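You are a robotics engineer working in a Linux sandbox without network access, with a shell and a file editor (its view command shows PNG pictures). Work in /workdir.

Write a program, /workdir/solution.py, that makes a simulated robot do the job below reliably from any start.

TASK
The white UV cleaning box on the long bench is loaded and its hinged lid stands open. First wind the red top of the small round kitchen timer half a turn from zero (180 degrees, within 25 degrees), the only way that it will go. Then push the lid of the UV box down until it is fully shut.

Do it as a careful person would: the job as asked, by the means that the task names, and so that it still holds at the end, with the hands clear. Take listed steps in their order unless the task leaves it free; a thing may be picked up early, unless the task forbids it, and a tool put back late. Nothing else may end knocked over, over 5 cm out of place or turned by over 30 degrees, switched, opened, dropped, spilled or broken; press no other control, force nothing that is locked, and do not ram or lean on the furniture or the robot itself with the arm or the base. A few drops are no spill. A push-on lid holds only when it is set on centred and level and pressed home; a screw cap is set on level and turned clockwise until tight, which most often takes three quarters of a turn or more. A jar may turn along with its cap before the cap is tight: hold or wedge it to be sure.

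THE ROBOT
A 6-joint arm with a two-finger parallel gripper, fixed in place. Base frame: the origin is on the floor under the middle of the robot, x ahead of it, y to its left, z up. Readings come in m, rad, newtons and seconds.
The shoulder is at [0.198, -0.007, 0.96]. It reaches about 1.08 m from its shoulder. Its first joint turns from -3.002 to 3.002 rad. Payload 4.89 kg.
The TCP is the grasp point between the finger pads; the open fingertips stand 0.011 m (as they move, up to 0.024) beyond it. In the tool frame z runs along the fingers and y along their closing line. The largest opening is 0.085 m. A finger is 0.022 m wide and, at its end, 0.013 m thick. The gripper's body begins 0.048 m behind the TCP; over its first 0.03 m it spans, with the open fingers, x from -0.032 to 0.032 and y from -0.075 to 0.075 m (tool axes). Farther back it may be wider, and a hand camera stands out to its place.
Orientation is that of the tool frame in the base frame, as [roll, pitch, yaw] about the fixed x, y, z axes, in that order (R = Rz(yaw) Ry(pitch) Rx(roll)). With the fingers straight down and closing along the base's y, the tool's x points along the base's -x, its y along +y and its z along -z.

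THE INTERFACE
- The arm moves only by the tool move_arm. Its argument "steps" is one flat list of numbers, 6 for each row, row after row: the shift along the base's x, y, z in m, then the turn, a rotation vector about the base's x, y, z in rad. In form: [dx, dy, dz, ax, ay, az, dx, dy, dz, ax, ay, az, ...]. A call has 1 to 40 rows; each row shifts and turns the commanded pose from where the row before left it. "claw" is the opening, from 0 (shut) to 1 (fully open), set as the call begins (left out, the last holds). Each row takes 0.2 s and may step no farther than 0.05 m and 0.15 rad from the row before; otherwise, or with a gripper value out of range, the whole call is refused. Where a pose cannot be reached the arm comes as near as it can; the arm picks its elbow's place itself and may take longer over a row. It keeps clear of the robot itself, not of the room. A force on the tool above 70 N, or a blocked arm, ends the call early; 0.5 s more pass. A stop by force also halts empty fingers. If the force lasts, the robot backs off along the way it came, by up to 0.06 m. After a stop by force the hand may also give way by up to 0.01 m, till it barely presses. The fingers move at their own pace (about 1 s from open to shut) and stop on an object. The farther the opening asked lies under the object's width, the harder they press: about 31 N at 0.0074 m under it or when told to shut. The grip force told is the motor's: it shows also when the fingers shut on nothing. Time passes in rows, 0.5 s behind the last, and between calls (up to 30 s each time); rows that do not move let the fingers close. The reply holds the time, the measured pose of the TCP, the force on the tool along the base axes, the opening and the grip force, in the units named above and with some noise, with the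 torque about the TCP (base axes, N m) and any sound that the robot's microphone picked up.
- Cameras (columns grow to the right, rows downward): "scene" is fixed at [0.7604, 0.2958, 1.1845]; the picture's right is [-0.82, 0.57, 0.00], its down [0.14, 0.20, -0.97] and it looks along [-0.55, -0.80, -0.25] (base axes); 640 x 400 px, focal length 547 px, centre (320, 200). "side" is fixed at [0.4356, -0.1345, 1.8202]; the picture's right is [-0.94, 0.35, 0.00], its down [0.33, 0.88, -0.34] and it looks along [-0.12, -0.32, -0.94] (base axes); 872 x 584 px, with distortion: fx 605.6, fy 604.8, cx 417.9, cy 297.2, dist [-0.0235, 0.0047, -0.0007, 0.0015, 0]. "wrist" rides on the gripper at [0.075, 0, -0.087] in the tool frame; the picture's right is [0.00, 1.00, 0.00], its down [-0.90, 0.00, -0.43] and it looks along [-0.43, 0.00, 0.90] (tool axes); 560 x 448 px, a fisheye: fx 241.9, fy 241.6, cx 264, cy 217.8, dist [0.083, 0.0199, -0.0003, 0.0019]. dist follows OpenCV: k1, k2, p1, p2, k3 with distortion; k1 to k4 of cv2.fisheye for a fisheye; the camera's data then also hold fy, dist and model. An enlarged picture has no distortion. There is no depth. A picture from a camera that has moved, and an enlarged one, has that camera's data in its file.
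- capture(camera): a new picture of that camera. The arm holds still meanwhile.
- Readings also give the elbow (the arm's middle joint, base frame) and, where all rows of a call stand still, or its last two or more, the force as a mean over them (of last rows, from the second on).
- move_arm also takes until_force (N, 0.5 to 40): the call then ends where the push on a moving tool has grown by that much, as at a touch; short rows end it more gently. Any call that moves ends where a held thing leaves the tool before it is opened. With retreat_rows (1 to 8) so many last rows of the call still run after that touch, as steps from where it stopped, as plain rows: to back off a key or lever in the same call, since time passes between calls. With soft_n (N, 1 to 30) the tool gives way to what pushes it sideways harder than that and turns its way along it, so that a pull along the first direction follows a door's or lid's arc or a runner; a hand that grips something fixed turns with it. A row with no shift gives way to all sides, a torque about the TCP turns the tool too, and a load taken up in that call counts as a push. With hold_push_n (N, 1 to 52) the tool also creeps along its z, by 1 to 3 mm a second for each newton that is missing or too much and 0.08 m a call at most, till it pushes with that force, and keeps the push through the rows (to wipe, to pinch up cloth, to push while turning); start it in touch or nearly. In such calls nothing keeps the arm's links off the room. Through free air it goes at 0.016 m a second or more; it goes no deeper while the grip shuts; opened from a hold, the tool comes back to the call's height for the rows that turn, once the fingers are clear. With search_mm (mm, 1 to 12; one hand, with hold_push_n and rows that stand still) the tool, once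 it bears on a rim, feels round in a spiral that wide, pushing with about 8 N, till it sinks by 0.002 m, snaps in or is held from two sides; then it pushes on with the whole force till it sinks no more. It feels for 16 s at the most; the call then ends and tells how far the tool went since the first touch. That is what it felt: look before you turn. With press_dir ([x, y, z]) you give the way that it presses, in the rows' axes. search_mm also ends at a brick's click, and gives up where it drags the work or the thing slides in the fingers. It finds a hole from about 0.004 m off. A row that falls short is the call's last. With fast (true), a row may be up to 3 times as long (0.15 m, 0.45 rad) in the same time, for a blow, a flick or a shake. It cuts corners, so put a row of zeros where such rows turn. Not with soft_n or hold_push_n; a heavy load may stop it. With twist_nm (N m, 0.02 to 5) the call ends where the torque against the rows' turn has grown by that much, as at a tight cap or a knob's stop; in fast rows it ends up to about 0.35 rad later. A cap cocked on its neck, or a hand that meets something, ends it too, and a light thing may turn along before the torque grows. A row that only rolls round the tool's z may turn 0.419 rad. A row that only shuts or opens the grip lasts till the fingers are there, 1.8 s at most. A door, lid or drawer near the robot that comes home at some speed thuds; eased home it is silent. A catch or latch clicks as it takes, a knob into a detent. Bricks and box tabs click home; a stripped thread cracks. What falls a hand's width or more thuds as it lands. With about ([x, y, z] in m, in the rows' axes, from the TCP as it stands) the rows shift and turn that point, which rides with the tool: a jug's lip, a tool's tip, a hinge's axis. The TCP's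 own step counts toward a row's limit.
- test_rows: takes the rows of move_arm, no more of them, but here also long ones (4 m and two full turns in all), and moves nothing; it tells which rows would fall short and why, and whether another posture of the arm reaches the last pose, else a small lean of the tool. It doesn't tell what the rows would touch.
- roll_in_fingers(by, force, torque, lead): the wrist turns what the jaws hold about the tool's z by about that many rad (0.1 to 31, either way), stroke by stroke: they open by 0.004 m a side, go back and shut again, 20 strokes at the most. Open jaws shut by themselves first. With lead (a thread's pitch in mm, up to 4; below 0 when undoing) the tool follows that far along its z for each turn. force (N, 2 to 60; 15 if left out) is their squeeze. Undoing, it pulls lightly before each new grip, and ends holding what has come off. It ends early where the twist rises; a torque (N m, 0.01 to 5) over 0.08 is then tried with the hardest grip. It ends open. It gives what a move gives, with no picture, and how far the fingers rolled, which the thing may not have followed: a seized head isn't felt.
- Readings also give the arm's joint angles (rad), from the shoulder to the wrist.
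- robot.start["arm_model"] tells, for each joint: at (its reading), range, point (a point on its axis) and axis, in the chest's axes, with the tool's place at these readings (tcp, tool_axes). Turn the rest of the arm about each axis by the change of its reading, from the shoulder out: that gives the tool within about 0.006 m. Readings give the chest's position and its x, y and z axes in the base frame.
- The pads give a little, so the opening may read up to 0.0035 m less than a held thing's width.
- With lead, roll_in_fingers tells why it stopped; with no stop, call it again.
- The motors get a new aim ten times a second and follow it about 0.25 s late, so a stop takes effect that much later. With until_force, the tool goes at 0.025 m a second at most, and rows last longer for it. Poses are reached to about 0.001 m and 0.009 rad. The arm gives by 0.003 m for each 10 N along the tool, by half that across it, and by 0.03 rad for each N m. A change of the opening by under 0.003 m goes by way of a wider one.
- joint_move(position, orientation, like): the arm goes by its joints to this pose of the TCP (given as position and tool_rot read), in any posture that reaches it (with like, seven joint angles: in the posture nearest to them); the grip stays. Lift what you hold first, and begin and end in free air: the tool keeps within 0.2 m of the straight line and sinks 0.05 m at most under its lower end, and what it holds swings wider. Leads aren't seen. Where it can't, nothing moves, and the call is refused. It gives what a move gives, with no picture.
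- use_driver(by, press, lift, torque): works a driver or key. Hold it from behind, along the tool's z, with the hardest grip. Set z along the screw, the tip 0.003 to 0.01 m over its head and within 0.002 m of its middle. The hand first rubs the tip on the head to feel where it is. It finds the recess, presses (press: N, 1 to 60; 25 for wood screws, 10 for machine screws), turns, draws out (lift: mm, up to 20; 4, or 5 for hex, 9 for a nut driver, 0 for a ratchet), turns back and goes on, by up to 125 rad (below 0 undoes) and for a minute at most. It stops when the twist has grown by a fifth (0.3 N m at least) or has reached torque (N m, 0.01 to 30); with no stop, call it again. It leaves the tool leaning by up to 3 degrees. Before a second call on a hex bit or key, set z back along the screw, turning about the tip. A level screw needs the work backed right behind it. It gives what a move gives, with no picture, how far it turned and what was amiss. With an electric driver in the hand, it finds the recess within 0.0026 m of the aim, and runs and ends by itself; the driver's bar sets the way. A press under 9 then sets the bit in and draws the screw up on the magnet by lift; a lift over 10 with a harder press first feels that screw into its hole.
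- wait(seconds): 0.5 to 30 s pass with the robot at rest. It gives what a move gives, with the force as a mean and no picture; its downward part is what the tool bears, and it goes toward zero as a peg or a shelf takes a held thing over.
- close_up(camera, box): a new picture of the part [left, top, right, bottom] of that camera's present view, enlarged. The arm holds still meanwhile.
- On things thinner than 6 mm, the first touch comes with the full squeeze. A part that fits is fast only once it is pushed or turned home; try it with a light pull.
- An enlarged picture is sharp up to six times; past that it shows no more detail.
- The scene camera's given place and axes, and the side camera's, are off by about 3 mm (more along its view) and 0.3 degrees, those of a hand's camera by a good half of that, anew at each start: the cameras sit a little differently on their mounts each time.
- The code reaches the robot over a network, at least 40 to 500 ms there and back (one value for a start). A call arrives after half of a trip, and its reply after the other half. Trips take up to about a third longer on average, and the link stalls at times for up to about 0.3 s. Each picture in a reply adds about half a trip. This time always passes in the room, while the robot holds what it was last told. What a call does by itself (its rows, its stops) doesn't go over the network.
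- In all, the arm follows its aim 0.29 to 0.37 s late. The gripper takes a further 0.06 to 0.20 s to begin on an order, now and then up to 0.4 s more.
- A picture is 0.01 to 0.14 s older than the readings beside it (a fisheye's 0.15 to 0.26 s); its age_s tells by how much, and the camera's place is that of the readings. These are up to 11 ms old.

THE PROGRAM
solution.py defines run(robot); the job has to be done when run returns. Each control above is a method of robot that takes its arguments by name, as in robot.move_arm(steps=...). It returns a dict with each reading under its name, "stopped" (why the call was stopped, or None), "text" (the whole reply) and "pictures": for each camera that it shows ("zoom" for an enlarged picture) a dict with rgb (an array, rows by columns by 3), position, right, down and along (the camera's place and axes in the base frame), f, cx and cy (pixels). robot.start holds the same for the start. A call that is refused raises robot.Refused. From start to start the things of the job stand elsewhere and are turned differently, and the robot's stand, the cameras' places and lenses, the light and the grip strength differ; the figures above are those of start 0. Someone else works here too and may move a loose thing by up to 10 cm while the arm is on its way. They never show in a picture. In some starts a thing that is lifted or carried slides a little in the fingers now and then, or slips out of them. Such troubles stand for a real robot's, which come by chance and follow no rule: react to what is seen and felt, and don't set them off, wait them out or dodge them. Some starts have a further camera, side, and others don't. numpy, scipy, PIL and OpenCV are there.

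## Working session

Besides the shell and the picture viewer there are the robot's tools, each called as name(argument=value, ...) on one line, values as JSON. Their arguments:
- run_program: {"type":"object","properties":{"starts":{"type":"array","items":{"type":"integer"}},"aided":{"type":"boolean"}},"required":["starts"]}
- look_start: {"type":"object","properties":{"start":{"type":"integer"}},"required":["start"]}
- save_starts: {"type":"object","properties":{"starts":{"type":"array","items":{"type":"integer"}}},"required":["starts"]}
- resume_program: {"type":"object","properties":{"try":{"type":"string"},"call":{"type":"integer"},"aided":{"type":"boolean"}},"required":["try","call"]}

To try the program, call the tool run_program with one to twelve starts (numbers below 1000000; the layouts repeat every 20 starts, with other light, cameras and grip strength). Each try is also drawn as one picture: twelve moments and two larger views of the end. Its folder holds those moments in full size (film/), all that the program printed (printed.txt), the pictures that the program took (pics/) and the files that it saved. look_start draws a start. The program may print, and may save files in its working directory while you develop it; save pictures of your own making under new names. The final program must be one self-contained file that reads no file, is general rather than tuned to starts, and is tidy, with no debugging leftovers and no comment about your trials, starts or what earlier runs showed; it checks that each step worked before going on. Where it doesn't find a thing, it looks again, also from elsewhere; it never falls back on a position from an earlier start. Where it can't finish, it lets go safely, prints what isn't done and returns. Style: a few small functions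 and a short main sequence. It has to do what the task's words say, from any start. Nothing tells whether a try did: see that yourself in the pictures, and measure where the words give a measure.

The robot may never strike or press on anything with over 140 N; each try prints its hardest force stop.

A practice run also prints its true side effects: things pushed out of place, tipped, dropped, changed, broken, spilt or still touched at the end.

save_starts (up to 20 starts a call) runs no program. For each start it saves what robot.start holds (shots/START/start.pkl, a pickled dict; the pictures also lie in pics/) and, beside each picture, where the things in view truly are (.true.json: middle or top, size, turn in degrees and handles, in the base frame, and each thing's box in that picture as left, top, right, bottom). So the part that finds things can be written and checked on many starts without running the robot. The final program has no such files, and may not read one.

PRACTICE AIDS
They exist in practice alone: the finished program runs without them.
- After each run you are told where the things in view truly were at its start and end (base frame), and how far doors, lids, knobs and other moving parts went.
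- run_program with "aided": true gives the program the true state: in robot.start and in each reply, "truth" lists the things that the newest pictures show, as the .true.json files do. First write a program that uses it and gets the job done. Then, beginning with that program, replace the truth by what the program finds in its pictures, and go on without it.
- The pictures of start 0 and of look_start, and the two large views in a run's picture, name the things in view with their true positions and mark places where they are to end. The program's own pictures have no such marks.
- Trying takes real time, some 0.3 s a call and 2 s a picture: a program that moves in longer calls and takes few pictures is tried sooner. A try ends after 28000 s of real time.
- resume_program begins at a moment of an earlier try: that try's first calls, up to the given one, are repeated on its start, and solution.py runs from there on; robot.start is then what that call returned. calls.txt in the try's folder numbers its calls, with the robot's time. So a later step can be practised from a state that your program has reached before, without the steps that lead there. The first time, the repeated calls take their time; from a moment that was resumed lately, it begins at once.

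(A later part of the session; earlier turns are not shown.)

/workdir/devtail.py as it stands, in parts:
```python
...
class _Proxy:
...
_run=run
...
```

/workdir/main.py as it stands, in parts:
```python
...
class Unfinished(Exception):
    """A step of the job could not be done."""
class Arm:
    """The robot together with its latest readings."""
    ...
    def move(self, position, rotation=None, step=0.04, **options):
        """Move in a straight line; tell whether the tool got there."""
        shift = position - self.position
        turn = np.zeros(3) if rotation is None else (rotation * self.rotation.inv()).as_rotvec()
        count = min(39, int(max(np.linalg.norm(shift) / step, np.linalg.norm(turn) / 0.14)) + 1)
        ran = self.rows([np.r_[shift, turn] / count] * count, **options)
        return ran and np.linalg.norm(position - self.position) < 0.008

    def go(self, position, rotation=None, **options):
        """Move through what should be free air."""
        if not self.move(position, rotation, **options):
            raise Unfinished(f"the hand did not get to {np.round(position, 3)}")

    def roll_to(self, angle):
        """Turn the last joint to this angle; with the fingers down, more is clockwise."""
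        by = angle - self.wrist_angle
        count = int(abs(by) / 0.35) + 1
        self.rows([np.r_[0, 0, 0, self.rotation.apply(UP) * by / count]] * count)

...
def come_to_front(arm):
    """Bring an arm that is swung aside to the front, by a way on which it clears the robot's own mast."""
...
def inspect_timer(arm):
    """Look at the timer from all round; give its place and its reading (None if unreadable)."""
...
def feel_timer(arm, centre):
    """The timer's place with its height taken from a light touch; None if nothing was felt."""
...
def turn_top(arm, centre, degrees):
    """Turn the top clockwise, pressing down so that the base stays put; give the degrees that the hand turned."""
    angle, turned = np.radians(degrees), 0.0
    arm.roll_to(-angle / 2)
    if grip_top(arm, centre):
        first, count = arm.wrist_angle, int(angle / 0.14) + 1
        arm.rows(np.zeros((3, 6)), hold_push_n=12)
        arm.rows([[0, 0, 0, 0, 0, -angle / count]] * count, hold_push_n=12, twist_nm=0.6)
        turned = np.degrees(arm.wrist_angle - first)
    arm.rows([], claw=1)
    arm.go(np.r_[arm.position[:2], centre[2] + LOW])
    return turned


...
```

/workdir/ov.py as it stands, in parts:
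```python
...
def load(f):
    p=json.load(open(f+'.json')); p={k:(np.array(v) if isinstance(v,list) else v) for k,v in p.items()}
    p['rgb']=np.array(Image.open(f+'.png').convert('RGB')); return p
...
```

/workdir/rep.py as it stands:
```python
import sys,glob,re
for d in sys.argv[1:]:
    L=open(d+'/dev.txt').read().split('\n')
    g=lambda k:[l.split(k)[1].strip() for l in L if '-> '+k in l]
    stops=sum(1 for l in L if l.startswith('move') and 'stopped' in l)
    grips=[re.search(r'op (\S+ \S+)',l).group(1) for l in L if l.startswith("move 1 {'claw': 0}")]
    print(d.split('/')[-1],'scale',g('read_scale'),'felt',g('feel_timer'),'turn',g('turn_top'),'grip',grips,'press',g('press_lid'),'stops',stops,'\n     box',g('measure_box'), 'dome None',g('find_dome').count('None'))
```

```bash
cd /workdir && for d in $(ls -d runs/* | tail -6); do echo $d; grep -v test_rows $d/dev.txt | cut -c1-200; done
```

```text
runs/021_start227
0.12  x O O -
0.08  O O O -
0.04  O O O -
0.02  O O O -
0.0  O O O -
move 31 {} t 7.8 [0.2601, -0.4034, 1.151] [-3.141, 0.0, 3.141] F [0.1, -0.2, 0.5] op 0.0853 0.0 j -1.412  []
move 2 {} t 8.8 [0.2593, -0.4044, 1.1496] [-3.141, 0.0, 3.141] F [-0.2, -0.3, -0.3] op 0.0853 0.0 j -1.414  []
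runs/021_start247
0.12  x x - -
0.08  x x - -
0.04  x x - -
0.02  O O - -
0.0  O O - -
move 31 {} t 7.7 [0.2605, -0.4049, 1.149] [-3.141, 0.0, -3.141] F [-0.7, -0.8, 0.2] op 0.0851 0.0 j -1.41  []
move 2 {} t 8.8 [0.2592, -0.4049, 1.15] [-3.141, 0.0, 3.14] F [0.1, -0.3, -0.5] op 0.0851 0.1 j -1.415  []
runs/021_start335
0.12  O O - -
0.08  O O - -
0.04  O O - -
0.02  O O - -
0.0  O O - -
move 31 {} t 11.2 [0.2585, -0.4027, 1.1492] [-3.141, 0.0, 3.141] F [-0.8, 0.2, 0.3] op 0.0851 0.0 j -1.415  []
move 2 {} t 12.6 [0.2599, -0.4035, 1.1503] [-3.141, 0.0, 3.141] F [-0.2, 0.2, 0.5] op 0.0851 0.0 j -1.412  []
runs/021_start38
0.12  x x x O
0.08  x x O O
0.04  x x O O
0.02  x O O O
0.0  x O O O
move 31 {} t 16.0 [0.2602, -0.4048, 1.1492] [-3.142, 0.0, 3.14] F [-0.1, 0.0, -0.2] op 0.085 0.0 j -1.412  []
move 2 {} t 17.4 [0.2589, -0.4034, 1.1503] [-3.142, 0.0, -3.141] F [-0.1, -0.2, -0.3] op 0.085 0.1 j -1.414  []
runs/021_start392
0.12  x x x x
0.08  x x x x
0.04  x O O O
0.02  x O O O
0.0  x O O O
move 31 {} t 15.7 [0.2598, -0.4036, 1.1501] [3.142, -0.002, -3.142] F [0.1, 0.3, 1.1] op 0.0852 0.1 j -1.412  []
move 2 {} t 17.1 [0.2591, -0.4037, 1.1496] [3.142, -0.002, -3.142] F [-0.5, 0.8, 0.3] op 0.0852 0.0 j -1.414  []
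runs/021_start407
0.12  x x - -
0.08  O O - -
0.04  O O - -
0.02  O O - -
0.0  O O - -
move 31 {} t 11.3 [0.2595, -0.4035, 1.1496] [-3.14, 0.0, 3.14] F [-0.2, 0.1, 0.8] op 0.0854 0.0 j -1.414  []
move 2 {} t 12.6 [0.2587, -0.4048, 1.1497] [3.142, 0.0, 3.14] F [0.1, -0.8, -1.0] op 0.0854 0.0 j -1.415  []
```

```bash
cd /workdir && python3 - <<'EOF'
import json,glob
for i in (228,277):
    for j in glob.glob(f'shots/{i}/pics/*.true.json'):
        t=json.load(open(j)); t=t['things'] if isinstance(t,dict) and 'things' in t else t
        for x in t:
            if x['name']=='kitchen timer': print(i,x)
EOF
python3 rep.py runs/008_* runs/009_start10* runs/009_start11[01] runs/017_start{112,247,21,277,228} | grep scale | cut -c1-190; grep -h "twist_nm" runs/0{08,09,17}_*/dev.txt | cut -c1-170
```

```text
008_start40 scale ['0', '181'] felt ['[ 0.4715 -0.2877  0.8035]'] turn ['186.5551'] grip ['0.0616 23.7'] press ['-0.0002'] stops 2 
008_start43 scale ['1', '185'] felt ['[ 0.7395 -0.2898  0.8034]'] turn ['187.0134'] grip ['0.0624 34.5'] press ['-0.0000'] stops 2 
008_start46 scale ['-1', '185'] felt ['[ 0.8101 -0.3736  0.8034]'] turn ['186.6124'] grip ['0.0615 26.7'] press ['-0.0001'] stops 2 
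008_start58 scale ['-1', '185'] felt ['[ 0.361  -0.3524  0.8032]'] turn ['187.4718'] grip ['0.0613 37.1'] press ['0.0002'] stops 2 
009_start101 scale ['0', '185'] felt ['[ 0.5911 -0.2751  0.8034]'] turn ['187.0134'] grip ['0.0611 31.2'] press ['-0.0002'] stops 2 
009_start102 scale ['0', '183'] felt ['[ 0.4692 -0.2058  0.8034]'] turn ['187.0707'] grip ['0.062 31.0'] press ['-0.0000'] stops 2 
009_start105 scale ['-1', '185'] felt ['[ 0.8168 -0.3404  0.8033]'] turn ['186.4978'] grip ['0.0621 26.3'] press ['-0.0000'] stops 2 
009_start107 scale ['0', '184'] felt ['[ 0.3517 -0.3209  0.8036]'] turn ['187.2426'] grip ['0.0612 28.8'] press ['-0.0001'] stops 2 
009_start109 scale ['-1', '185'] felt ['[0.3662 0.0334 0.8035]'] turn ['186.4405'] grip ['0.062 21.3'] press ['-0.0002'] stops 2 
009_start110 scale ['-1', '185'] felt ['[ 0.3888 -0.2024  0.8034]'] turn ['187.0134'] grip ['0.062 40.3'] press ['-0.0002'] stops 2 
009_start111 scale ['0', '184'] felt ['[0.6156 0.1628 0.8034]'] turn ['186.4978'] grip ['0.0621 25.1'] press ['0.0001'] stops 2 
017_start112 scale ['-1', '185'] felt ['[ 0.4238 -0.3475  0.8033]'] turn ['187.0134'] grip ['0.0615 25.1'] press ['-0.0001'] stops 2 
017_start247 scale ['-1', '185'] felt ['[ 0.3505 -0.3216  0.8035]'] turn ['186.6124'] grip ['0.0612 38.5'] press ['-0.0001'] stops 2 
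017_start21 scale ['0', '185'] felt ['[ 0.5924 -0.2745  0.8033]'] turn ['186.9561'] grip ['0.0611 39.0'] press ['0.0001'] stops 2 
017_start277 scale ['1', '179'] felt ['[ 0.3925 -0.1674  0.8033]'] turn ['186.8988'] grip ['0.0616 37.6'] press ['0.0002'] stops 2 
017_start228 scale ['1', '179'] felt ['[ 0.4884 -0.3386  0.8034]'] turn ['187.4145'] grip ['0.0614 26.6'] press ['-0.0001'] stops 2 
move 25 {'hold_push_n': 12, 'twist_nm': 0.6} t 37.6 [0.4725, -0.289, 0.8149] [-3.138, -0.007, 0.637] F [1.5, -2.8, 12.1] op 0.0616 23.7 j 1.621  []
move 25 {'hold_push_n': 12, 'twist_nm': 0.6} t 40.3 [0.7404, -0.2905, 0.815] [3.136, 0.005, 0.928] F [-4.0, 0.9, 11.9] op 0.0624 34.6 j 1.63  []
move 25 {'hold_push_n': 12, 'twist_nm': 0.6} t 42.6 [0.8097, -0.374, 0.8132] [-3.141, -0.002, 0.887] F [2.3, -0.1, 10.5] op 0.0615 26.6 j 1.63  []
move 25 {'hold_push_n': 12, 'twist_nm': 0.6} t 39.8 [0.3606, -0.3531, 0.8138] [3.142, 0.012, 0.345] F [-3.9, 2.8, 13.4] op 0.0613 37.1 j 1.644  []
move 25 {'hold_push_n': 12, 'twist_nm': 0.6} t 45.8 [0.5922, -0.275, 0.8135] [3.14, -0.002, 0.805] F [2.1, 2.5, 11.2] op 0.0611 31.9 j 1.634  []
move 25 {'hold_push_n': 12, 'twist_nm': 0.6} t 41.4 [0.4706, -0.2064, 0.8149] [-3.138, 0.003, 0.754] F [2.1, 0.3, 10.8] op 0.062 30.2 j 1.63  []
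move 25 {'hold_push_n': 12, 'twist_nm': 0.6} t 40.8 [0.8176, -0.3406, 0.8149] [3.136, -0.005, 0.927] F [-3.3, 1.1, 11.6] op 0.0621 26.9 j 1.63  []
move 25 {'hold_push_n': 12, 'twist_nm': 0.6} t 44.4 [0.352, -0.3217, 0.8148] [3.135, 0.004, 0.363] F [-2.2, 2.5, 13.5] op 0.0612 28.5 j 1.634  []
move 25 {'hold_push_n': 12, 'twist_nm': 0.6} t 42.8 [0.3668, 0.0329, 0.8145] [3.14, 0.0, 1.173] F [-4.0, 1.5, 12.7] op 0.062 21.6 j 1.627  []
move 25 {'hold_push_n': 12, 'twist_nm': 0.6} t 47.4 [0.3893, -0.203, 0.8137] [3.135, 0.0, 0.606] F [-2.0, 2.0, 11.7] op 0.062 40.5 j 1.63  []
move 25 {'hold_push_n': 12, 'twist_nm': 0.6} t 37.5 [0.6157, 0.1621, 0.8134] [3.138, 0.005, 1.564] F [-1.6, -3.4, 11.7] op 0.0621 24.8 j 1.63  []
move 25 {'hold_push_n': 12, 'twist_nm': 0.6} t 46.3 [0.4237, -0.3486, 0.8147] [3.14, 0.007, 0.482] F [-0.4, 0.0, 12.7] op 0.0615 25.9 j 1.63  []
move 25 {'hold_push_n': 12, 'twist_nm': 0.6} t 53.7 [0.5934, -0.276, 0.8152] [3.142, 0.002, 0.811] F [-3.3, -1.1, 11.9] op 0.0611 39.2 j 1.628  []
move 25 {'hold_push_n': 12, 'twist_nm': 0.6} t 45.6 [0.4896, -0.3418, 0.8157] [3.133, 0.005, 0.595] F [2.1, -2.7, 13.7] op 0.0614 26.9 j 1.632  []
move 25 {'hold_push_n': 12, 'twist_nm': 0.6} t 45.2 [0.3518, -0.3227, 0.8143] [-3.142, 0.0, 0.363] F [-4.0, 1.9, 13.2] op 0.0612 38.0 j 1.63  []
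move 25 {'hold_push_n': 12, 'twist_nm': 0.6} t 46.7 [0.3923, -0.1694, 0.8146] [3.136, 0.003, 0.684] F [1.6, -2.9, 13.2] op 0.0616 37.2 j 1.623  []
```

```bash
cd /workdir && sed 's/hold_push_n=12/hold_push_n=18/g' main.py > /tmp/m18.py && cat /tmp/m18.py devtail.py > solution.py; cat >> solution.py <<'EOF'
def run(robot):
    arm=Arm(_Proxy(robot))
    come_to_front(arm)
    centre, reading = inspect_timer(arm)
    felt=feel_timer(arm,centre)
    turn_top(arm,felt,187)
EOF
```

```text
(no output)
```

run_program(starts=[228,277,109,40])

```text
start 228: the program ran to its end; ended at 48 s after 30 calls; force stops 0; side effects: none; picture: runs/022_start228/film.png
truly, at the start (base frame, m): dial middle [0.489, -0.338, 0.803], turned to 0.0 degrees (shut 0.0, open 355.0); UV box lid middle [0.365, -0.73, 0.937], turned to 70.0 degrees (shut 0.0, open 100.0); shelf lamp switch middle [-0.014, -0.854, 1.243], turned to 7.0 degrees (shut -7.0, open 7.0); ceiling light switch middle [0.013, -0.854, 1.243], turned to 7.0 degrees (shut -7.0, open 7.0); cotton bud middle [0.306, -0.736, 1.275], turned 179.0 degrees; cotton bud middle [0.305, -0.743, 1.275], turned 180.0 degrees; cotton bud box middle [0.305, -0.76, 1.283], turned 180.0 degrees; cotton bud box lid middle [0.305, -0.76, 1.298], turned 180.0 degrees
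truly, at the end (base frame, m): dial middle [0.489, -0.343, 0.803], turned to 181.7 degrees (shut 0.0, open 355.0); UV box lid middle [0.365, -0.73, 0.937], turned to 70.0 degrees (shut 0.0, open 100.0); kitchen timer middle [0.489, -0.343, 0.772], turned -135.0 degrees; white stir bar middle [0.56, -0.455, 0.767], turned -150.0 degrees; trinket dish middle [0.56, -0.455, 0.767], turned 180.0 degrees; pink mixing spatula middle [0.465, -0.478, 0.757], turned -96.0 degrees; blue wiping cloth middle [0.322, -0.478, 0.758]; lab beaker middle [0.685, -0.465, 0.802], turned 180.0 degrees; stir knob middle [0.615, -0.586, 0.788], turned to 0.0 degrees (shut 0.0, open 180.0); UV box start button middle [0.305, -0.597, 0.804], slid to -0.0 (shut 0.0, open 0.003); heat knob middle [0.685, -0.586, 0.788], turned to 0.0 degrees (shut 0.0, open 180.0); kitchen scale tare button middle [0.795, -0.429, 0.774], slid to -0.0 (shut 0.0, open 0.002); small funnel middle [0.365, -0.675, 0.8], turned 180.0 degrees; UV box middle [0.365, -0.675, 0.807], turned 180.0 degrees; warming stirrer middle [0.65, -0.69, 0.793], turned 180.0 degrees; kitchen scale middle [0.85, -0.515, 0.764], turned 180.0 degrees
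truly, parts that move: dial turns from 0 (shut) to 355 (open) degrees: 0 at the start, 0 to 182.1 on the way, 181.7 at the end; UV box lid turns from 0 (shut) to 100 (open) degrees: 70 at the start, 70 to 70 on the way, 70 at the end; shelf lamp switch turns from -7 (shut) to 7 (open) degrees: 7 at the start, 7 to 7 on the way, 7 at the end; ceiling light switch turns from -7 (shut) to 7 (open) degrees: 7 at the start, 7 to 7 on the way, 7 at the end; UV box start button slides from 0 (shut) to 3 (open) mm: -0 at the start, -0 to -0 on the way, -0 at the end; stir knob turns from 0 (shut) to 180 (open) degrees: 0 at the start, 0 to 0 on the way, 0 at the end; heat knob turns from 0 (shut) to 180 (open) degrees: 0 at the start, 0 to 0 on the way, 0 at the end; kitchen scale tare button slides from 0 (shut) to 2 (open) mm: -0 at the start, -0 to -0 on the way, -0 at the end

start 277: the program ran to its end; ended at 48 s after 30 calls; force stops 0; side effects: none; picture: runs/022_start277/film.png
truly, at the start (base frame, m): dial middle [0.392, -0.167, 0.803], turned to 0.0 degrees (shut 0.0, open 355.0); UV box lid middle [0.365, -0.73, 0.937], turned to 70.0 degrees (shut 0.0, open 100.0); shelf lamp switch middle [-0.014, -0.854, 1.243], turned to 7.0 degrees (shut -7.0, open 7.0); ceiling light switch middle [0.013, -0.854, 1.243], turned to 7.0 degrees (shut -7.0, open 7.0); cotton bud middle [0.305, -0.743, 1.275], turned 180.0 degrees; cotton bud box middle [0.305, -0.76, 1.283], turned 180.0 degrees; cotton bud middle [0.306, -0.736, 1.275], turned 179.0 degrees; cotton bud box lid middle [0.305, -0.76, 1.298], turned 180.0 degrees
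truly, at the end (base frame, m): dial middle [0.393, -0.168, 0.803], turned to 186.4 degrees (shut 0.0, open 355.0); UV box lid middle [0.365, -0.73, 0.937], turned to 70.0 degrees (shut 0.0, open 100.0); kitchen timer middle [0.393, -0.168, 0.772], turned 129.0 degrees; blue wiping cloth middle [0.322, -0.478, 0.758]; pink mixing spatula middle [0.465, -0.478, 0.757], turned -96.0 degrees; white stir bar middle [0.56, -0.455, 0.767], turned -150.0 degrees; trinket dish middle [0.56, -0.455, 0.767], turned 180.0 degrees; lab beaker middle [0.685, -0.465, 0.802], turned 180.0 degrees; UV box start button middle [0.305, -0.597, 0.804], slid to -0.0 (shut 0.0, open 0.003)
truly, parts that move: dial turns from 0 (shut) to 355 (open) degrees: 0 at the start, 0 to 186.7 on the way, 186.4 at the end; UV box lid turns from 0 (shut) to 100 (open) degrees: 70 at the start, 70 to 70 on the way, 70 at the end; shelf lamp switch turns from -7 (shut) to 7 (open) degrees: 7 at the start, 7 to 7 on the way, 7 at the end; ceiling light switch turns from -7 (shut) to 7 (open) degrees: 7 at the start, 7 to 7 on the way, 7 at the end; UV box start button slides from 0 (shut) to 3 (open) mm: -0 at the start, -0 to -0 on the way, -0 at the end

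start 109: the program ran to its end; ended at 48 s after 27 calls; force stops 0; side effects: none; picture: runs/022_start109/film.png
truly, at the start (base frame, m): dial middle [0.367, 0.033, 0.803], turned to 0.0 degrees (shut 0.0, open 355.0); UV box lid middle [0.774, -0.329, 0.937], turned to 70.0 degrees (shut 0.0, open 100.0); kitchen timer middle [0.367, 0.033, 0.772], turned 32.0 degrees
truly, at the end (base frame, m): dial middle [0.367, 0.034, 0.803], turned to 188.0 degrees (shut 0.0, open 355.0); UV box lid middle [0.774, -0.329, 0.937], turned to 70.0 degrees (shut 0.0, open 100.0); kitchen timer middle [0.367, 0.034, 0.772], turned 31.0 degrees; blue wiping cloth middle [0.566, -0.181, 0.758]; pink mixing spatula middle [0.667, -0.08, 0.757], turned -51.0 degrees; white stir bar middle [0.718, 0.004, 0.767], turned -105.0 degrees; trinket dish middle [0.718, 0.004, 0.767], turned -135.0 degrees; UV box start button middle [0.638, -0.277, 0.804], slid to -0.0 (shut 0.0, open 0.003)
truly, parts that move: dial turns from 0 (shut) to 355 (open) degrees: 0 at the start, 0 to 188.4 on the way, 188 at the end; UV box lid turns from 0 (shut) to 100 (open) degrees: 70 at the start, 70 to 70 on the way, 70 at the end; UV box start button slides from 0 (shut) to 3 (open) mm: -0 at the start, -0 to -0 on the way, -0 at the end

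start 40: the program crashed; ended at 41 s after 27 calls; force stops 0; side effects: none; picture: runs/022_start40/film.png
truly, at the start (base frame, m): dial middle [0.472, -0.287, 0.803], turned to 0.0 degrees (shut 0.0, open 355.0); UV box lid middle [0.365, -0.73, 0.937], turned to 70.0 degrees (shut 0.0, open 100.0); cotton bud middle [0.306, -0.736, 1.275], turned 179.0 degrees; cotton bud middle [0.305, -0.743, 1.275], turned 180.0 degrees; cotton bud box middle [0.305, -0.76, 1.283], turned 180.0 degrees; cotton bud box lid middle [0.305, -0.76, 1.298], turned 180.0 degrees; UV box start button middle [0.305, -0.597, 0.804], slid to -0.0 (shut 0.0, open 0.003); ceiling light switch middle [0.013, -0.854, 1.243], turned to 7.0 degrees (shut -7.0, open 7.0)
truly, at the end (base frame, m): dial middle [0.472, -0.29, 0.803], turned to 182.3 degrees (shut 0.0, open 355.0); UV box lid middle [0.365, -0.73, 0.937], turned to 70.0 degrees (shut 0.0, open 100.0); kitchen timer middle [0.472, -0.29, 0.772], turned 26.0 degrees; white stir bar middle [0.56, -0.455, 0.767], turned -150.0 degrees; trinket dish middle [0.56, -0.455, 0.767], turned 180.0 degrees; pink mixing spatula middle [0.465, -0.478, 0.757], turned -96.0 degrees; blue wiping cloth middle [0.322, -0.478, 0.758]; lab beaker middle [0.685, -0.465, 0.802], turned 180.0 degrees; stir knob middle [0.615, -0.586, 0.788], turned to 0.0 degrees (shut 0.0, open 180.0); UV box start button middle [0.305, -0.597, 0.804], slid to -0.0 (shut 0.0, open 0.003); kitchen scale tare button middle [0.795, -0.429, 0.774], slid to -0.0 (shut 0.0, open 0.002); heat knob middle [0.685, -0.586, 0.788], turned to 0.0 degrees (shut 0.0, open 180.0); small funnel middle [0.365, -0.675, 0.8], turned 180.0 degrees; UV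 box middle [0.365, -0.675, 0.807], turned 180.0 degrees; warming stirrer middle [0.65, -0.69, 0.793], turned 180.0 degrees
truly, parts that move: dial turns from 0 (shut) to 355 (open) degrees: 0 at the start, 0 to 183.1 on the way, 182.3 at the end; UV box lid turns from 0 (shut) to 100 (open) degrees: 70 at the start, 70 to 70 on the way, 70 at the end; UV box start button slides from 0 (shut) to 3 (open) mm: -0 at the start, -0 to -0 on the way, -0 at the end; ceiling light switch turns from -7 (shut) to 7 (open) degrees: 7 at the start, 7 to 7 on the way, 7 at the end; stir knob turns from 0 (shut) to 180 (open) degrees: 0 at the start, 0 to 0 on the way, 0 at the end; kitchen scale tare button slides from 0 (shut) to 2 (open) mm: -0 at the start, -0 to -0 on the way, -0 at the end; heat knob turns from 0 (shut) to 180 (open) degrees: 0 at the start, 0 to 0 on the way, 0 at the end
Traceback (most recent call last):
  File "solution.py", line 521, in run
    turn_top(arm,felt,187)
    ~~~~~~~~^^^^^^^^^^^^^^
  File "solution.py", line 496, in g
    r=f(*a,**k); _log('  ->',n,_fmt(r)); return r
  File "solution.py", line 276, in turn_top
    arm.go(np.r_[arm.position[:2], centre[2] + LOW])
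    ~~~~~~^^^^^^^^^^^^^^^^^^^^^^^^^^^^^^^^^^^^^^^^^^
  File "solution.py", line 83, in go
    raise Unfinished(f"the hand did not get to {np.round(position, 3)}")
<run_path>.Unfinished: the hand did not get to [ 0.473 -0.289  0.868]
```

```bash
cd /workdir && for d in $(ls -d runs/* | tail -4); do echo $d; grep -A3 "move 1 {'claw': 0}" $d/dev.txt | cut -c1-200; done
```

```text
runs/022_start109
move 1 {'claw': 0} t 35.9 [0.3659, 0.0335, 0.8144] [3.138, -0.003, -1.848] F [-0.1, -0.3, -0.1] op 0.0618 22.4 j -1.63  []
move 4 {'hold_push_n': 18} t 37.7 [0.3661, 0.0336, 0.8132] [3.138, -0.003, -1.848] F [-4.2, 1.7, 15.0] op 0.0618 21.0 j -1.63  []
move 25 {'hold_push_n': 18, 'twist_nm': 0.6} t 43.8 [0.3663, 0.0333, 0.8105] [3.134, 0.0, 1.173] F [-3.5, 0.0, 16.2] op 0.0612 21.2 j 1.627  []
move 1 {'claw': 1} t 45.8 [0.3663, 0.0334, 0.8106] [3.134, 0.0, 1.173] F [0.3, 0.0, 0.1] op 0.0853 0.1 j 1.627  []
runs/022_start228
move 1 {'claw': 0} t 37.3 [0.4885, -0.3405, 0.8154] [-3.142, 0.0, -2.428] F [-1.3, -0.4, -0.6] op 0.0613 26.4 j -1.632  []
move 4 {'hold_push_n': 18} t 38.9 [0.4886, -0.3406, 0.8153] [-3.14, 0.0, -2.428] F [-2.2, 2.7, 17.7] op 0.0613 26.7 j -1.632  []
move 25 {'hold_push_n': 18, 'twist_nm': 0.6} t 44.6 [0.4909, -0.3418, 0.815] [3.135, -0.003, 0.599] F [5.3, 1.0, 18.0] op 0.0613 26.3 j 1.625  []
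move 1 {'claw': 1} t 46.8 [0.4907, -0.3418, 0.8151] [3.135, -0.003, 0.599] F [-0.5, 0.0, 0.1] op 0.0853 0.1 j 1.625  []
runs/022_start277
move 1 {'claw': 0} t 37.6 [0.3921, -0.1679, 0.8135] [3.138, -0.002, -2.34] F [-0.4, 0.1, -0.1] op 0.0615 35.9 j -1.637  []
move 4 {'hold_push_n': 18} t 39.1 [0.3922, -0.168, 0.8134] [3.138, -0.002, -2.34] F [-2.5, 2.9, 18.0] op 0.0615 37.0 j -1.637  []
move 25 {'hold_push_n': 18, 'twist_nm': 0.6} t 44.8 [0.393, -0.168, 0.8136] [3.138, -0.002, 0.683] F [0.8, 4.5, 17.8] op 0.0615 36.8 j 1.623  []
move 1 {'claw': 1} t 46.7 [0.3931, -0.168, 0.8137] [3.138, -0.002, 0.683] F [-0.2, -0.3, -0.7] op 0.0853 0.0 j 1.625  []
runs/022_start40
move 1 {'claw': 0} t 30.3 [0.4707, -0.2881, 0.8143] [3.138, 0.002, -2.395] F [-0.3, 0.2, 3.1] op 0.0615 23.7 j -1.63  []
move 4 {'hold_push_n': 18} t 31.9 [0.4708, -0.2882, 0.8142] [3.138, 0.002, -2.395] F [-2.5, 2.9, 18.1] op 0.0615 24.5 j -1.63  []
move 25 {'hold_push_n': 18, 'twist_nm': 0.6} t 37.6 [0.4734, -0.289, 0.8139] [3.133, -0.005, 0.63] F [4.8, 2.8, 19.1] op 0.0615 23.7 j 1.63  []
move 1 {'claw': 1} t 39.8 [0.473, -0.289, 0.814] [3.134, -0.005, 0.63] F [-0.6, -0.5, 0.4] op 0.0855 0.0 j 1.63  []
```

```bash
cd /workdir && tail -12 runs/022_start40/dev.txt | cut -c1-260; cat runs/022_start40/calls.txt | tail -6; echo; grep -h -A2 "twist_nm" runs/0{08,09,17,22}_*/dev.txt | grep -v twist | grep move | cut -c1-120 | paste - - | awk '{print}' | sed 's/F \[[^]]*\] op[^m]*//g' | cut -c1-200
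```

```text
move 16 {'until_force': 3} t 22.2 [0.4719, -0.2864, 0.8408] [-3.136, 0.0, -2.44] F [-0.4, -0.5, 1.5] op 0.0 13.8 j -1.581 stopped in row 11: the force on the tool changed by as much  []
move 2 {'claw': 1} t 23.3 [0.4725, -0.2871, 0.8694] [-3.136, 0.002, -2.44] F [-0.1, -0.3, -0.3] op 0.0633 0.0 j -1.581  []
  -> feel_timer [ 0.4715 -0.2878  0.8033]
move 2 {} t 24.5 [0.4717, -0.2877, 0.8703] [-3.137, 0.002, -2.395] F [1.0, -0.4, -0.5] op 0.0847 0.0 j -1.628  []
move 13 {'until_force': 4} t 27.9 [0.4707, -0.2881, 0.814] [3.14, 0.002, -2.395] F [0.1, -0.4, 0.0] op 0.0847 0.0 j -1.63  []
capture {'camera': 'wrist'}
  -> find_dome [ 0.4712 -0.2858  0.8049]
move 1 {'claw': 0} t 30.3 [0.4707, -0.2881, 0.8143] [3.138, 0.002, -2.395] F [-0.3, 0.2, 3.1] op 0.0615 23.7 j -1.63  []
move 4 {'hold_push_n': 18} t 31.9 [0.4708, -0.2882, 0.8142] [3.138, 0.002, -2.395] F [-2.5, 2.9, 18.1] op 0.0615 24.5 j -1.63  []
move 25 {'hold_push_n': 18, 'twist_nm': 0.6} t 37.6 [0.4734, -0.289, 0.8139] [3.133, -0.005, 0.63] F [4.8, 2.8, 19.1] op 0.0615 23.7 j 1.63  []
move 1 {'claw': 1} t 39.8 [0.473, -0.289, 0.814] [3.134, -0.005, 0.63] F [-0.6, -0.5, 0.4] op 0.0855 0.0 j 1.63  []
move 3 {} t 41.2 [0.4711, -0.2888, 0.8588] [-3.141, 0.003, 0.63] F [-0.2, 0.3, 0.1] op 0.0855 0.1 j 1.632  []
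22 27.9 s capture
23 30.3 s move_arm
24 31.9 s move_arm
25 37.6 s move_arm
26 39.8 s move_arm
27 41.2 s move_arm

move 1 {'claw': 1} t 39.4 [0.4724, -0.2888, 0.8149] [-3.137, -0.007, 0.637] move 3 {} t 40.8 [0.4717, -0.2888, 0.8622] [-3.137, -0.007, 0.637] 
move 1 {'claw': 1} t 42.2 [0.7403, -0.2905, 0.815] [3.136, 0.005, 0.928] move 3 {} t 43.5 [0.7403, -0.2926, 0.8636] [3.135, 0.005, 0.928] 
move 1 {'claw': 1} t 44.5 [0.8097, -0.374, 0.8132] [-3.141, -0.002, 0.887] move 3 {} t 45.9 [0.8092, -0.3748, 0.8609] [-3.141, -0.002, 0.887] 
move 1 {'claw': 1} t 41.6 [0.3606, -0.3531, 0.8139] [3.142, 0.012, 0.345] move 3 {} t 43.0 [0.361, -0.3517, 0.8642] [3.14, 0.011, 0.345] 
move 1 {'claw': 1} t 47.9 [0.5922, -0.275, 0.8135] [3.14, -0.002, 0.803] move 3 {} t 49.6 [0.5913, -0.2747, 0.8625] [3.14, -0.002, 0.803] 
move 1 {'claw': 1} t 43.2 [0.4706, -0.2064, 0.8149] [-3.137, 0.005, 0.752] move 3 {} t 44.6 [0.4695, -0.2054, 0.864] [-3.138, 0.005, 0.752] 
move 1 {'claw': 1} t 43.0 [0.8175, -0.3405, 0.8149] [3.136, -0.005, 0.925] move 3 {} t 44.4 [0.8156, -0.3409, 0.8621] [3.136, -0.005, 0.925] 
move 1 {'claw': 1} t 46.3 [0.352, -0.3218, 0.8149] [3.135, 0.004, 0.363] move 3 {} t 47.8 [0.352, -0.3202, 0.8642] [3.138, 0.002, 0.363] 
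move 1 {'claw': 1} t 45.0 [0.3668, 0.0329, 0.8145] [3.14, 0.0, 1.173] move 3 {} t 46.6 [0.3656, 0.0338, 0.8646] [3.14, 0.0, 1.173] 
move 1 {'claw': 1} t 49.7 [0.3896, -0.2032, 0.8139] [3.133, 0.0, 0.604] move 3 {} t 51.3 [0.3885, -0.2036, 0.8626] [3.133, 0.0, 0.604] 
move 1 {'claw': 1} t 39.7 [0.6157, 0.1621, 0.8135] [3.138, 0.004, 1.564] move 3 {} t 41.0 [0.6144, 0.1628, 0.8641] [-3.14, 0.0, 1.557] 
move 1 {'claw': 1} t 48.0 [0.4237, -0.3486, 0.8147] [3.14, 0.007, 0.482] move 3 {} t 49.3 [0.4229, -0.3484, 0.8637] [3.14, 0.007, 0.482] 
move 1 {'claw': 1} t 55.8 [0.5934, -0.276, 0.8153] [3.142, 0.0, 0.811] move 3 {} t 57.3 [0.5913, -0.276, 0.8615] [3.142, 0.0, 0.811] 
move 1 {'claw': 1} t 47.3 [0.4895, -0.3418, 0.8157] [3.135, 0.005, 0.593] move 3 {} t 48.7 [0.4882, -0.3405, 0.8638] [3.135, 0.005, 0.593] 
move 1 {'claw': 1} t 47.1 [0.3519, -0.3226, 0.8143] [-3.142, 0.0, 0.363] move 3 {} t 48.4 [0.3518, -0.3211, 0.8649] [-3.142, 0.0, 0.363] 
move 1 {'claw': 1} t 48.4 [0.3923, -0.1693, 0.8146] [3.138, 0.003, 0.683] move 3 {} t 49.7 [0.3908, -0.1679, 0.8639] [3.138, 0.003, 0.683] 
move 1 {'claw': 1} t 45.8 [0.3663, 0.0334, 0.8106] [3.134, 0.0, 1.173] move 3 {} t 47.4 [0.365, 0.0342, 0.863] [3.134, 0.0, 1.173] 
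move 1 {'claw': 1} t 46.8 [0.4907, -0.3418, 0.8151] [3.135, -0.003, 0.599] move 3 {} t 48.1 [0.4887, -0.3415, 0.8617] [-3.14, 0.002, 0.59] 
move 1 {'claw': 1} t 46.7 [0.3931, -0.168, 0.8137] [3.138, -0.002, 0.683] move 3 {} t 48.0 [0.3922, -0.1682, 0.8618] [3.137, -0.002, 0.683] 
move 1 {'claw': 1} t 39.8 [0.473, -0.289, 0.814] [3.134, -0.005, 0.63] move 3 {} t 41.2 [0.4711, -0.2888, 0.8588] [-3.141, 0.003, 0.63] 
```

```bash
cd /workdir && python3 - <<'EOF'
s=open('main.py').read()
old=s[s.index("    def go(self"):s.index("    def roll_to(self")]
new='''    def go(self, position, rotation=None, **options):
        """Move through what should be free air, making up for a miss unless something was hit."""
        for _ in range(3):
            if self.move(position, rotation, **options):
                return
            if self.state["stopped"]:
                break
        raise Unfinished(f"the hand did not get to {np.round(position, 3)}")

'''
open('main.py','w').write(s.replace(old,new))
EOF
cat main.py devtail.py > solution.py; cat >> solution.py <<'EOF'
_n={'dome':0,'box':0,'insp':0,'feel':0}
_fd,_fb,_ft,_tt=find_dome,find_box,feel_timer,turn_top
def find_dome(pic):
    _n['dome']+=1; r=_fd(pic)
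    return None if _n['dome']<=6 else r
def find_box(pic,z):
    _n['box']+=1; r=_fb(pic,z)
    return None if _n['box']<=7 else r
def feel_timer(arm,c):
    _n['feel']+=1
    return _ft(arm,c+([0,0.06,0] if _n['feel']==1 else [0,0,0]))
def turn_top(arm,c,d):
    _n['insp']+=1
    if _n['insp']==1: return _tt(arm,c+[0.0,0.025,0],d)
    if _n['insp']==2: return _tt(arm,c,100)
    return _tt(arm,c,d)
def run(robot):
    p=_Proxy(robot); p.start=dict(robot.start); p.start['pictures']={k:v for k,v in robot.start['pictures'].items() if k!='side'}
    _run(p)
EOF
```

```text
(no output)
```

run_program(starts=[304,310,251])

```text
start 304: the program ran to its end; ended at 278 s after 157 calls; force stops 0; side effects: none; picture: runs/023_start304/film.png
truly, at the start (base frame, m): dial middle [0.333, -0.321, 0.803], turned to 0.0 degrees (shut 0.0, open 355.0); UV box lid middle [0.83, -0.335, 0.937], turned to 70.0 degrees (shut 0.0, open 100.0); kitchen timer middle [0.333, -0.321, 0.772], turned 43.0 degrees
truly, at the end (base frame, m): dial middle [0.332, -0.325, 0.803], turned to 168.9 degrees (shut 0.0, open 355.0); UV box lid middle [0.774, -0.335, 0.867], turned to -0.0 degrees (shut 0.0, open 100.0); UV box start button middle [0.696, -0.395, 0.804], slid to -0.0 (shut 0.0, open 0.003); small funnel middle [0.775, -0.335, 0.8], turned -90.0 degrees; cotton bud middle [0.836, -0.394, 1.275], turned -91.0 degrees; blue wiping cloth middle [0.578, -0.378, 0.758]; cotton bud middle [0.843, -0.395, 1.275], turned -90.0 degrees; UV box middle [0.775, -0.335, 0.807], turned -90.0 degrees; pink mixing spatula middle [0.578, -0.235, 0.757], turned -6.0 degrees; cotton bud box middle [0.86, -0.395, 1.283], turned -90.0 degrees; cotton bud box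 lid middle [0.86, -0.395, 1.298], turned -90.0 degrees; white stir bar middle [0.555, -0.14, 0.767], turned -60.0 degrees; trinket dish middle [0.555, -0.14, 0.767], turned -90.0 degrees; UV box plug middle [0.956, -0.21, 1.045], turned -90.0 degrees; stir knob middle [0.686, -0.085, 0.788], turned to 0.0 degrees (shut 0.0, open 180.0); spray bottle middle [0.86, -0.24, 1.405], turned -90.0 degrees
truly, parts that move: dial turns from 0 (shut) to 355 (open) degrees: 0 at the start, 0 to 182.1 on the way, 168.9 at the end; UV box lid turns from 0 (shut) to 100 (open) degrees: 70 at the start, -0 to 70 on the way, -0 at the end; stir knob turns from 0 (shut) to 180 (open) degrees: 0 at the start, 0 to 0 on the way, 0 at the end; heat knob turns from 0 (shut) to 180 (open) degrees: 0 at the start, 0 to 0 on the way, 0 at the end; kitchen scale tare button slides from 0 (shut) to 2 (open) mm: -0 at the start, -0 to -0 on the way, -0 at the end; UV box start button slides from 0 (shut) to 3 (open) mm: -0 at the start, -0 to -0 on the way, -0 at the end
Timer wound to 180 degrees by its scale
Lid pushed shut

start 310: the program ran to its end; ended at 293 s after 165 calls; force stops 0; side effects: none; picture: runs/023_start310/film.png
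truly, at the start (base frame, m): dial middle [0.388, -0.202, 0.803], turned to 0.0 degrees (shut 0.0, open 355.0); UV box lid middle [0.415, -0.68, 0.937], turned to 70.0 degrees (shut 0.0, open 100.0); cotton bud middle [0.356, -0.686, 1.275], turned 179.0 degrees; cotton bud box middle [0.355, -0.71, 1.283], turned 180.0 degrees; spray bottle middle [0.51, -0.71, 1.405], turned 180.0 degrees; ceiling light switch middle [0.064, -0.804, 1.243], turned to 7.0 degrees (shut -7.0, open 7.0); shelf lamp switch middle [0.037, -0.804, 1.243], turned to 7.0 degrees (shut -7.0, open 7.0); UV box start button middle [0.355, -0.546, 0.804], slid to -0.0 (shut 0.0, open 0.003)
truly, at the end (base frame, m): dial middle [0.387, -0.202, 0.803], turned to 169.1 degrees (shut 0.0, open 355.0); UV box lid middle [0.415, -0.624, 0.867], turned to -0.0 degrees (shut 0.0, open 100.0); UV box start button middle [0.355, -0.546, 0.804], slid to -0.0 (shut 0.0, open 0.003); small funnel middle [0.415, -0.625, 0.8], turned -180.0 degrees; cotton bud middle [0.356, -0.686, 1.275], turned 179.0 degrees; blue wiping cloth middle [0.372, -0.428, 0.758]; UV box middle [0.415, -0.625, 0.807], turned -180.0 degrees; pink mixing spatula middle [0.515, -0.428, 0.757], turned -96.0 degrees; cotton bud box middle [0.355, -0.71, 1.283], turned 180.0 degrees; white stir bar middle [0.61, -0.405, 0.767], turned -150.0 degrees; UV box plug middle [0.54, -0.806, 1.045], turned -180.0 degrees; trinket dish middle [0.61, -0.405, 0.767], turned 180.0 degrees; stir knob middle [0.665, -0.536, 0.788], turned to 0.0 degrees (shut 0.0, open 180.0); kitchen timer middle [0.387, -0.202, 0.772], turned -105.0 degrees; spray bottle middle [0.51, -0.71, 1.405], turned 180.0 degrees; warming stirrer plug middle [0.63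, -0.806, 1.045], turned -180.0 degrees
truly, parts that move: dial turns from 0 (shut) to 355 (open) degrees: 0 at the start, 0 to 182.9 on the way, 169.1 at the end; UV box lid turns from 0 (shut) to 100 (open) degrees: 70 at the start, -0 to 70 on the way, -0 at the end; ceiling light switch turns from -7 (shut) to 7 (open) degrees: 7 at the start, 7 to 7 on the way, 7 at the end; shelf lamp switch turns from -7 (shut) to 7 (open) degrees: 7 at the start, 7 to 7 on the way, 7 at the end; UV box start button slides from 0 (shut) to 3 (open) mm: -0 at the start, -0 to -0 on the way, -0 at the end; stir knob turns from 0 (shut) to 180 (open) degrees: 0 at the start, 0 to 0 on the way, 0 at the end; heat knob turns from 0 (shut) to 180 (open) degrees: 0 at the start, 0 to 0 on the way, 0 at the end
Timer wound to 182 degrees by its scale
Lid pushed shut

start 251: the program ran to its end; ended at 305 s after 157 calls; force stops 0; side effects: none; picture: runs/023_start251/film.png
truly, at the start (base frame, m): dial middle [0.616, 0.162, 0.803], turned to 0.0 degrees (shut 0.0, open 355.0); UV box lid middle [0.774, -0.329, 0.937], turned to 70.0 degrees (shut 0.0, open 100.0)
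truly, at the end (base frame, m): dial middle [0.616, 0.162, 0.803], turned to 170.7 degrees (shut 0.0, open 355.0); UV box lid middle [0.735, -0.289, 0.867], turned to -0.0 degrees (shut 0.0, open 100.0); UV box start button middle [0.637, -0.277, 0.804], slid to -0.0 (shut 0.0, open 0.003); small funnel middle [0.735, -0.29, 0.8], turned -135.0 degrees; blue wiping cloth middle [0.566, -0.181, 0.758]; UV box middle [0.735, -0.29, 0.807], turned -135.0 degrees; cotton bud box middle [0.753, -0.392, 1.283], turned -135.0 degrees; pink mixing spatula middle [0.667, -0.08, 0.757], turned -51.0 degrees; UV box plug middle [0.952, -0.33, 1.045], turned -135.0 degrees; white stir bar middle [0.718, 0.004, 0.767], turned -105.0 degrees; trinket dish middle [0.718, 0.004, 0.767], turned -135.0 degrees; stir knob middle [0.849, -0.05, 0.788], turned to 0.0 degrees (shut 0.0, open 180.0); spray bottle middle [0.863, -0.283, 1.405], turned -135.0 degrees; warming stirrer plug middle [1.015, -0.266, 1.045], turned -135.0 degrees; UV box cord middle [0.927, -0.308, 0.836]; lab beaker middle [0.813, 0.085, 0.802], turned -135.0 degrees
truly, parts that move: dial turns from 0 (shut) to 355 (open) degrees: 0 at the start, 0 to 185.1 on the way, 170.7 at the end; UV box lid turns from 0 (shut) to 100 (open) degrees: 70 at the start, -0 to 70 on the way, -0 at the end; UV box start button slides from 0 (shut) to 3 (open) mm: -0 at the start, -0 to -0 on the way, -0 at the end; kitchen scale tare button slides from 0 (shut) to 2 (open) mm: -0 at the start, -0 to -0 on the way, -0 at the end; stir knob turns from 0 (shut) to 180 (open) degrees: 0 at the start, 0 to 0 on the way, 0 at the end; heat knob turns from 0 (shut) to 180 (open) degrees: 0 at the start, 0 to 0 on the way, 0 at the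 end
Timer wound to 184 degrees by its scale
Lid pushed shut
```

```bash
cd /workdir && python3 rep.py runs/023_* | cut -c1-420; grep -h "stopped\|heard\|out of" runs/023_start304/dev.txt | cut -c1-250; grep -h "find_box\|find_dome" runs/023_start304/dev.txt | head -9;  grep -h "find_box" runs/023_*/dev.txt
```

```text
023_start251 scale ['0', '0', '0', '98', '184'] felt ['None', '[0.6153 0.1616 0.8035]', '[0.6153 0.1616 0.8033]', '[0.6153 0.1617 0.8032]'] turn ['0.0000', '100.3249', '88.9803'] grip ['0.0609 37.1', '0.0614 37.2'] press ['-0.0000'] stops 4 
     box ['[ 0.7902 -0.3446  0.8617  0.7866  1.2218]', '[ 0.7912 -0.3457  0.8617  0.7893  0.001 ]'] dome None 1
023_start304 scale ['0', '0', '0', '99', '180'] felt ['None', '[ 0.332  -0.3207  0.8034]', '[ 0.3321 -0.3208  0.8035]', '[ 0.3319 -0.3223  0.8036]'] turn ['0.0000', '99.8665', '87.9490'] grip ['0.0618 25.7', '0.0615 25.3'] press ['-0.0001'] stops 5 
     box ['[ 0.8513 -0.3363  0.8621  1.5696  1.2168]', '[ 0.8536 -0.3363  0.8621  1.5695  0.0017]'] dome None 0
023_start310 scale ['1', '1', '1', '99', '182'] felt ['None', '[ 0.3869 -0.2019  0.8034]', '[ 0.3867 -0.2012  0.8034]', '[ 0.3866 -0.2006  0.8032]'] turn ['0.0000', '100.0957', '88.1782'] grip ['0.0616 39.3', '0.0615 39.4'] press ['0.0003'] stops 5 
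     box ['[ 0.4129 -0.7037  0.8617  0.0028  1.2237]', '[ 0.4122 -0.7049  0.8617 -0.003   0.0016]'] dome None 0
move 16 {'until_force': 3} t 66.7 [0.3315, -0.321, 0.8409] [-3.14, 0.0, -2.773] F [0.6, 0.4, 0.1] op 0.0003 16.3 j -1.56 stopped in row 11: the force on the tool changed by as much  []
move 14 {'until_force': 4} t 72.9 [0.3326, -0.3001, 0.8248] [3.141, -0.002, -2.705] F [0.5, 0.6, 0.3] op 0.085 0.1 j -1.606 stopped in row 13: the force on the tool changed by as much  []
move 16 {'until_force': 3} t 97.7 [0.3319, -0.3207, 0.841] [-3.141, -0.003, -2.77] F [0.2, -0.5, -0.1] op 0.0 16.0 j -1.562 stopped in row 11: the force on the tool changed by as much  []
move 16 {'until_force': 3} t 132.9 [0.3315, -0.3226, 0.8411] [3.138, -0.003, -2.767] F [-0.5, 0.3, 0.3] op 0.0 16.0 j -1.567 stopped in row 11: the force on the tool changed by as much  []
move 11 {'until_force': 8} t 261.4 [0.6856, -0.2611, 0.9104] [2.362, 0.002, 1.571] F [0.3, -0.6, 0.2] op 0.0553 0.0 j 0.96  ['heard: thud']
move 17 {'until_force': 8} t 273.9 [0.7224, -0.2598, 0.8992] [3.138, 0.552, 3.133] F [0.1, 0.7, 0.0] op 0.0002 16.3 j -0.595 stopped in row 13: the force on the tool changed by as much  []
  -> find_dome [ 0.3314 -0.3211  0.7989]
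  -> find_dome [ 0.3539 -0.3152  0.7837]
  -> find_dome [ 0.3301 -0.3212  0.8071]
  -> find_dome [ 0.3493 -0.3175  0.7882]
  -> find_dome [ 0.3295 -0.3211  0.8057]
  -> find_dome [ 0.3496 -0.3174  0.788 ]
  -> find_dome [ 0.3299 -0.3266  0.801 ]
  -> find_dome [ 0.3314 -0.3224  0.8053]
  -> find_dome [ 0.3322 -0.3216  0.8042]
  -> find_box [ 0.7912 -0.3465  0.8613  0.7913  1.214 ]
  -> find_box None
  -> find_box [ 0.7913 -0.346   0.8612  0.7918  1.2171]
  -> find_box [ 0.7881 -0.3452  0.8569  0.7846  1.2192]
  -> find_box [ 0.792  -0.3449  0.8619  0.7935  1.2125]
  -> find_box [ 0.7913 -0.3424  0.8577  0.784   1.2255]
  -> find_box [ 0.7921 -0.3447  0.8618  0.7929  1.214 ]
  -> find_box [ 0.7884 -0.348   0.8568  0.7852  1.2115]
  -> find_box [ 0.8631 -0.3398  0.8564  1.5649  1.2244]
  -> find_box None
  -> find_box [ 0.857  -0.3415  0.8594  1.5619  1.216 ]
  -> find_box None
  -> find_box [ 0.8555 -0.342   0.8602  1.5609  1.2148]
  -> find_box [ 0.8552 -0.3361  0.8576  1.5638  1.2069]
  -> find_box [ 0.8558 -0.3418  0.8598  1.5622  1.2176]
  -> find_box None
  -> find_box [ 0.8541 -0.3423  0.8609  1.5608  1.2123]
  -> find_box [ 0.4105 -0.7143  0.8614  0.0077  1.2189]
  -> find_box None
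  -> find_box [ 0.4096 -0.715   0.8611  0.0025  1.2193]
  -> find_box [ 0.4122 -0.7106  0.8587 -0.0111  1.2078]
  -> find_box [ 0.4087 -0.7157  0.8605 -0.0004  1.2229]
  -> find_box [ 0.4132 -0.7059  0.8588 -0.0072  1.2192]
  -> find_box [ 0.4097 -0.7145  0.8611  0.0024  1.2214]
  -> find_box None
  -> find_box [ 0.4106 -0.714   0.8613  0.0073  1.2205]
```

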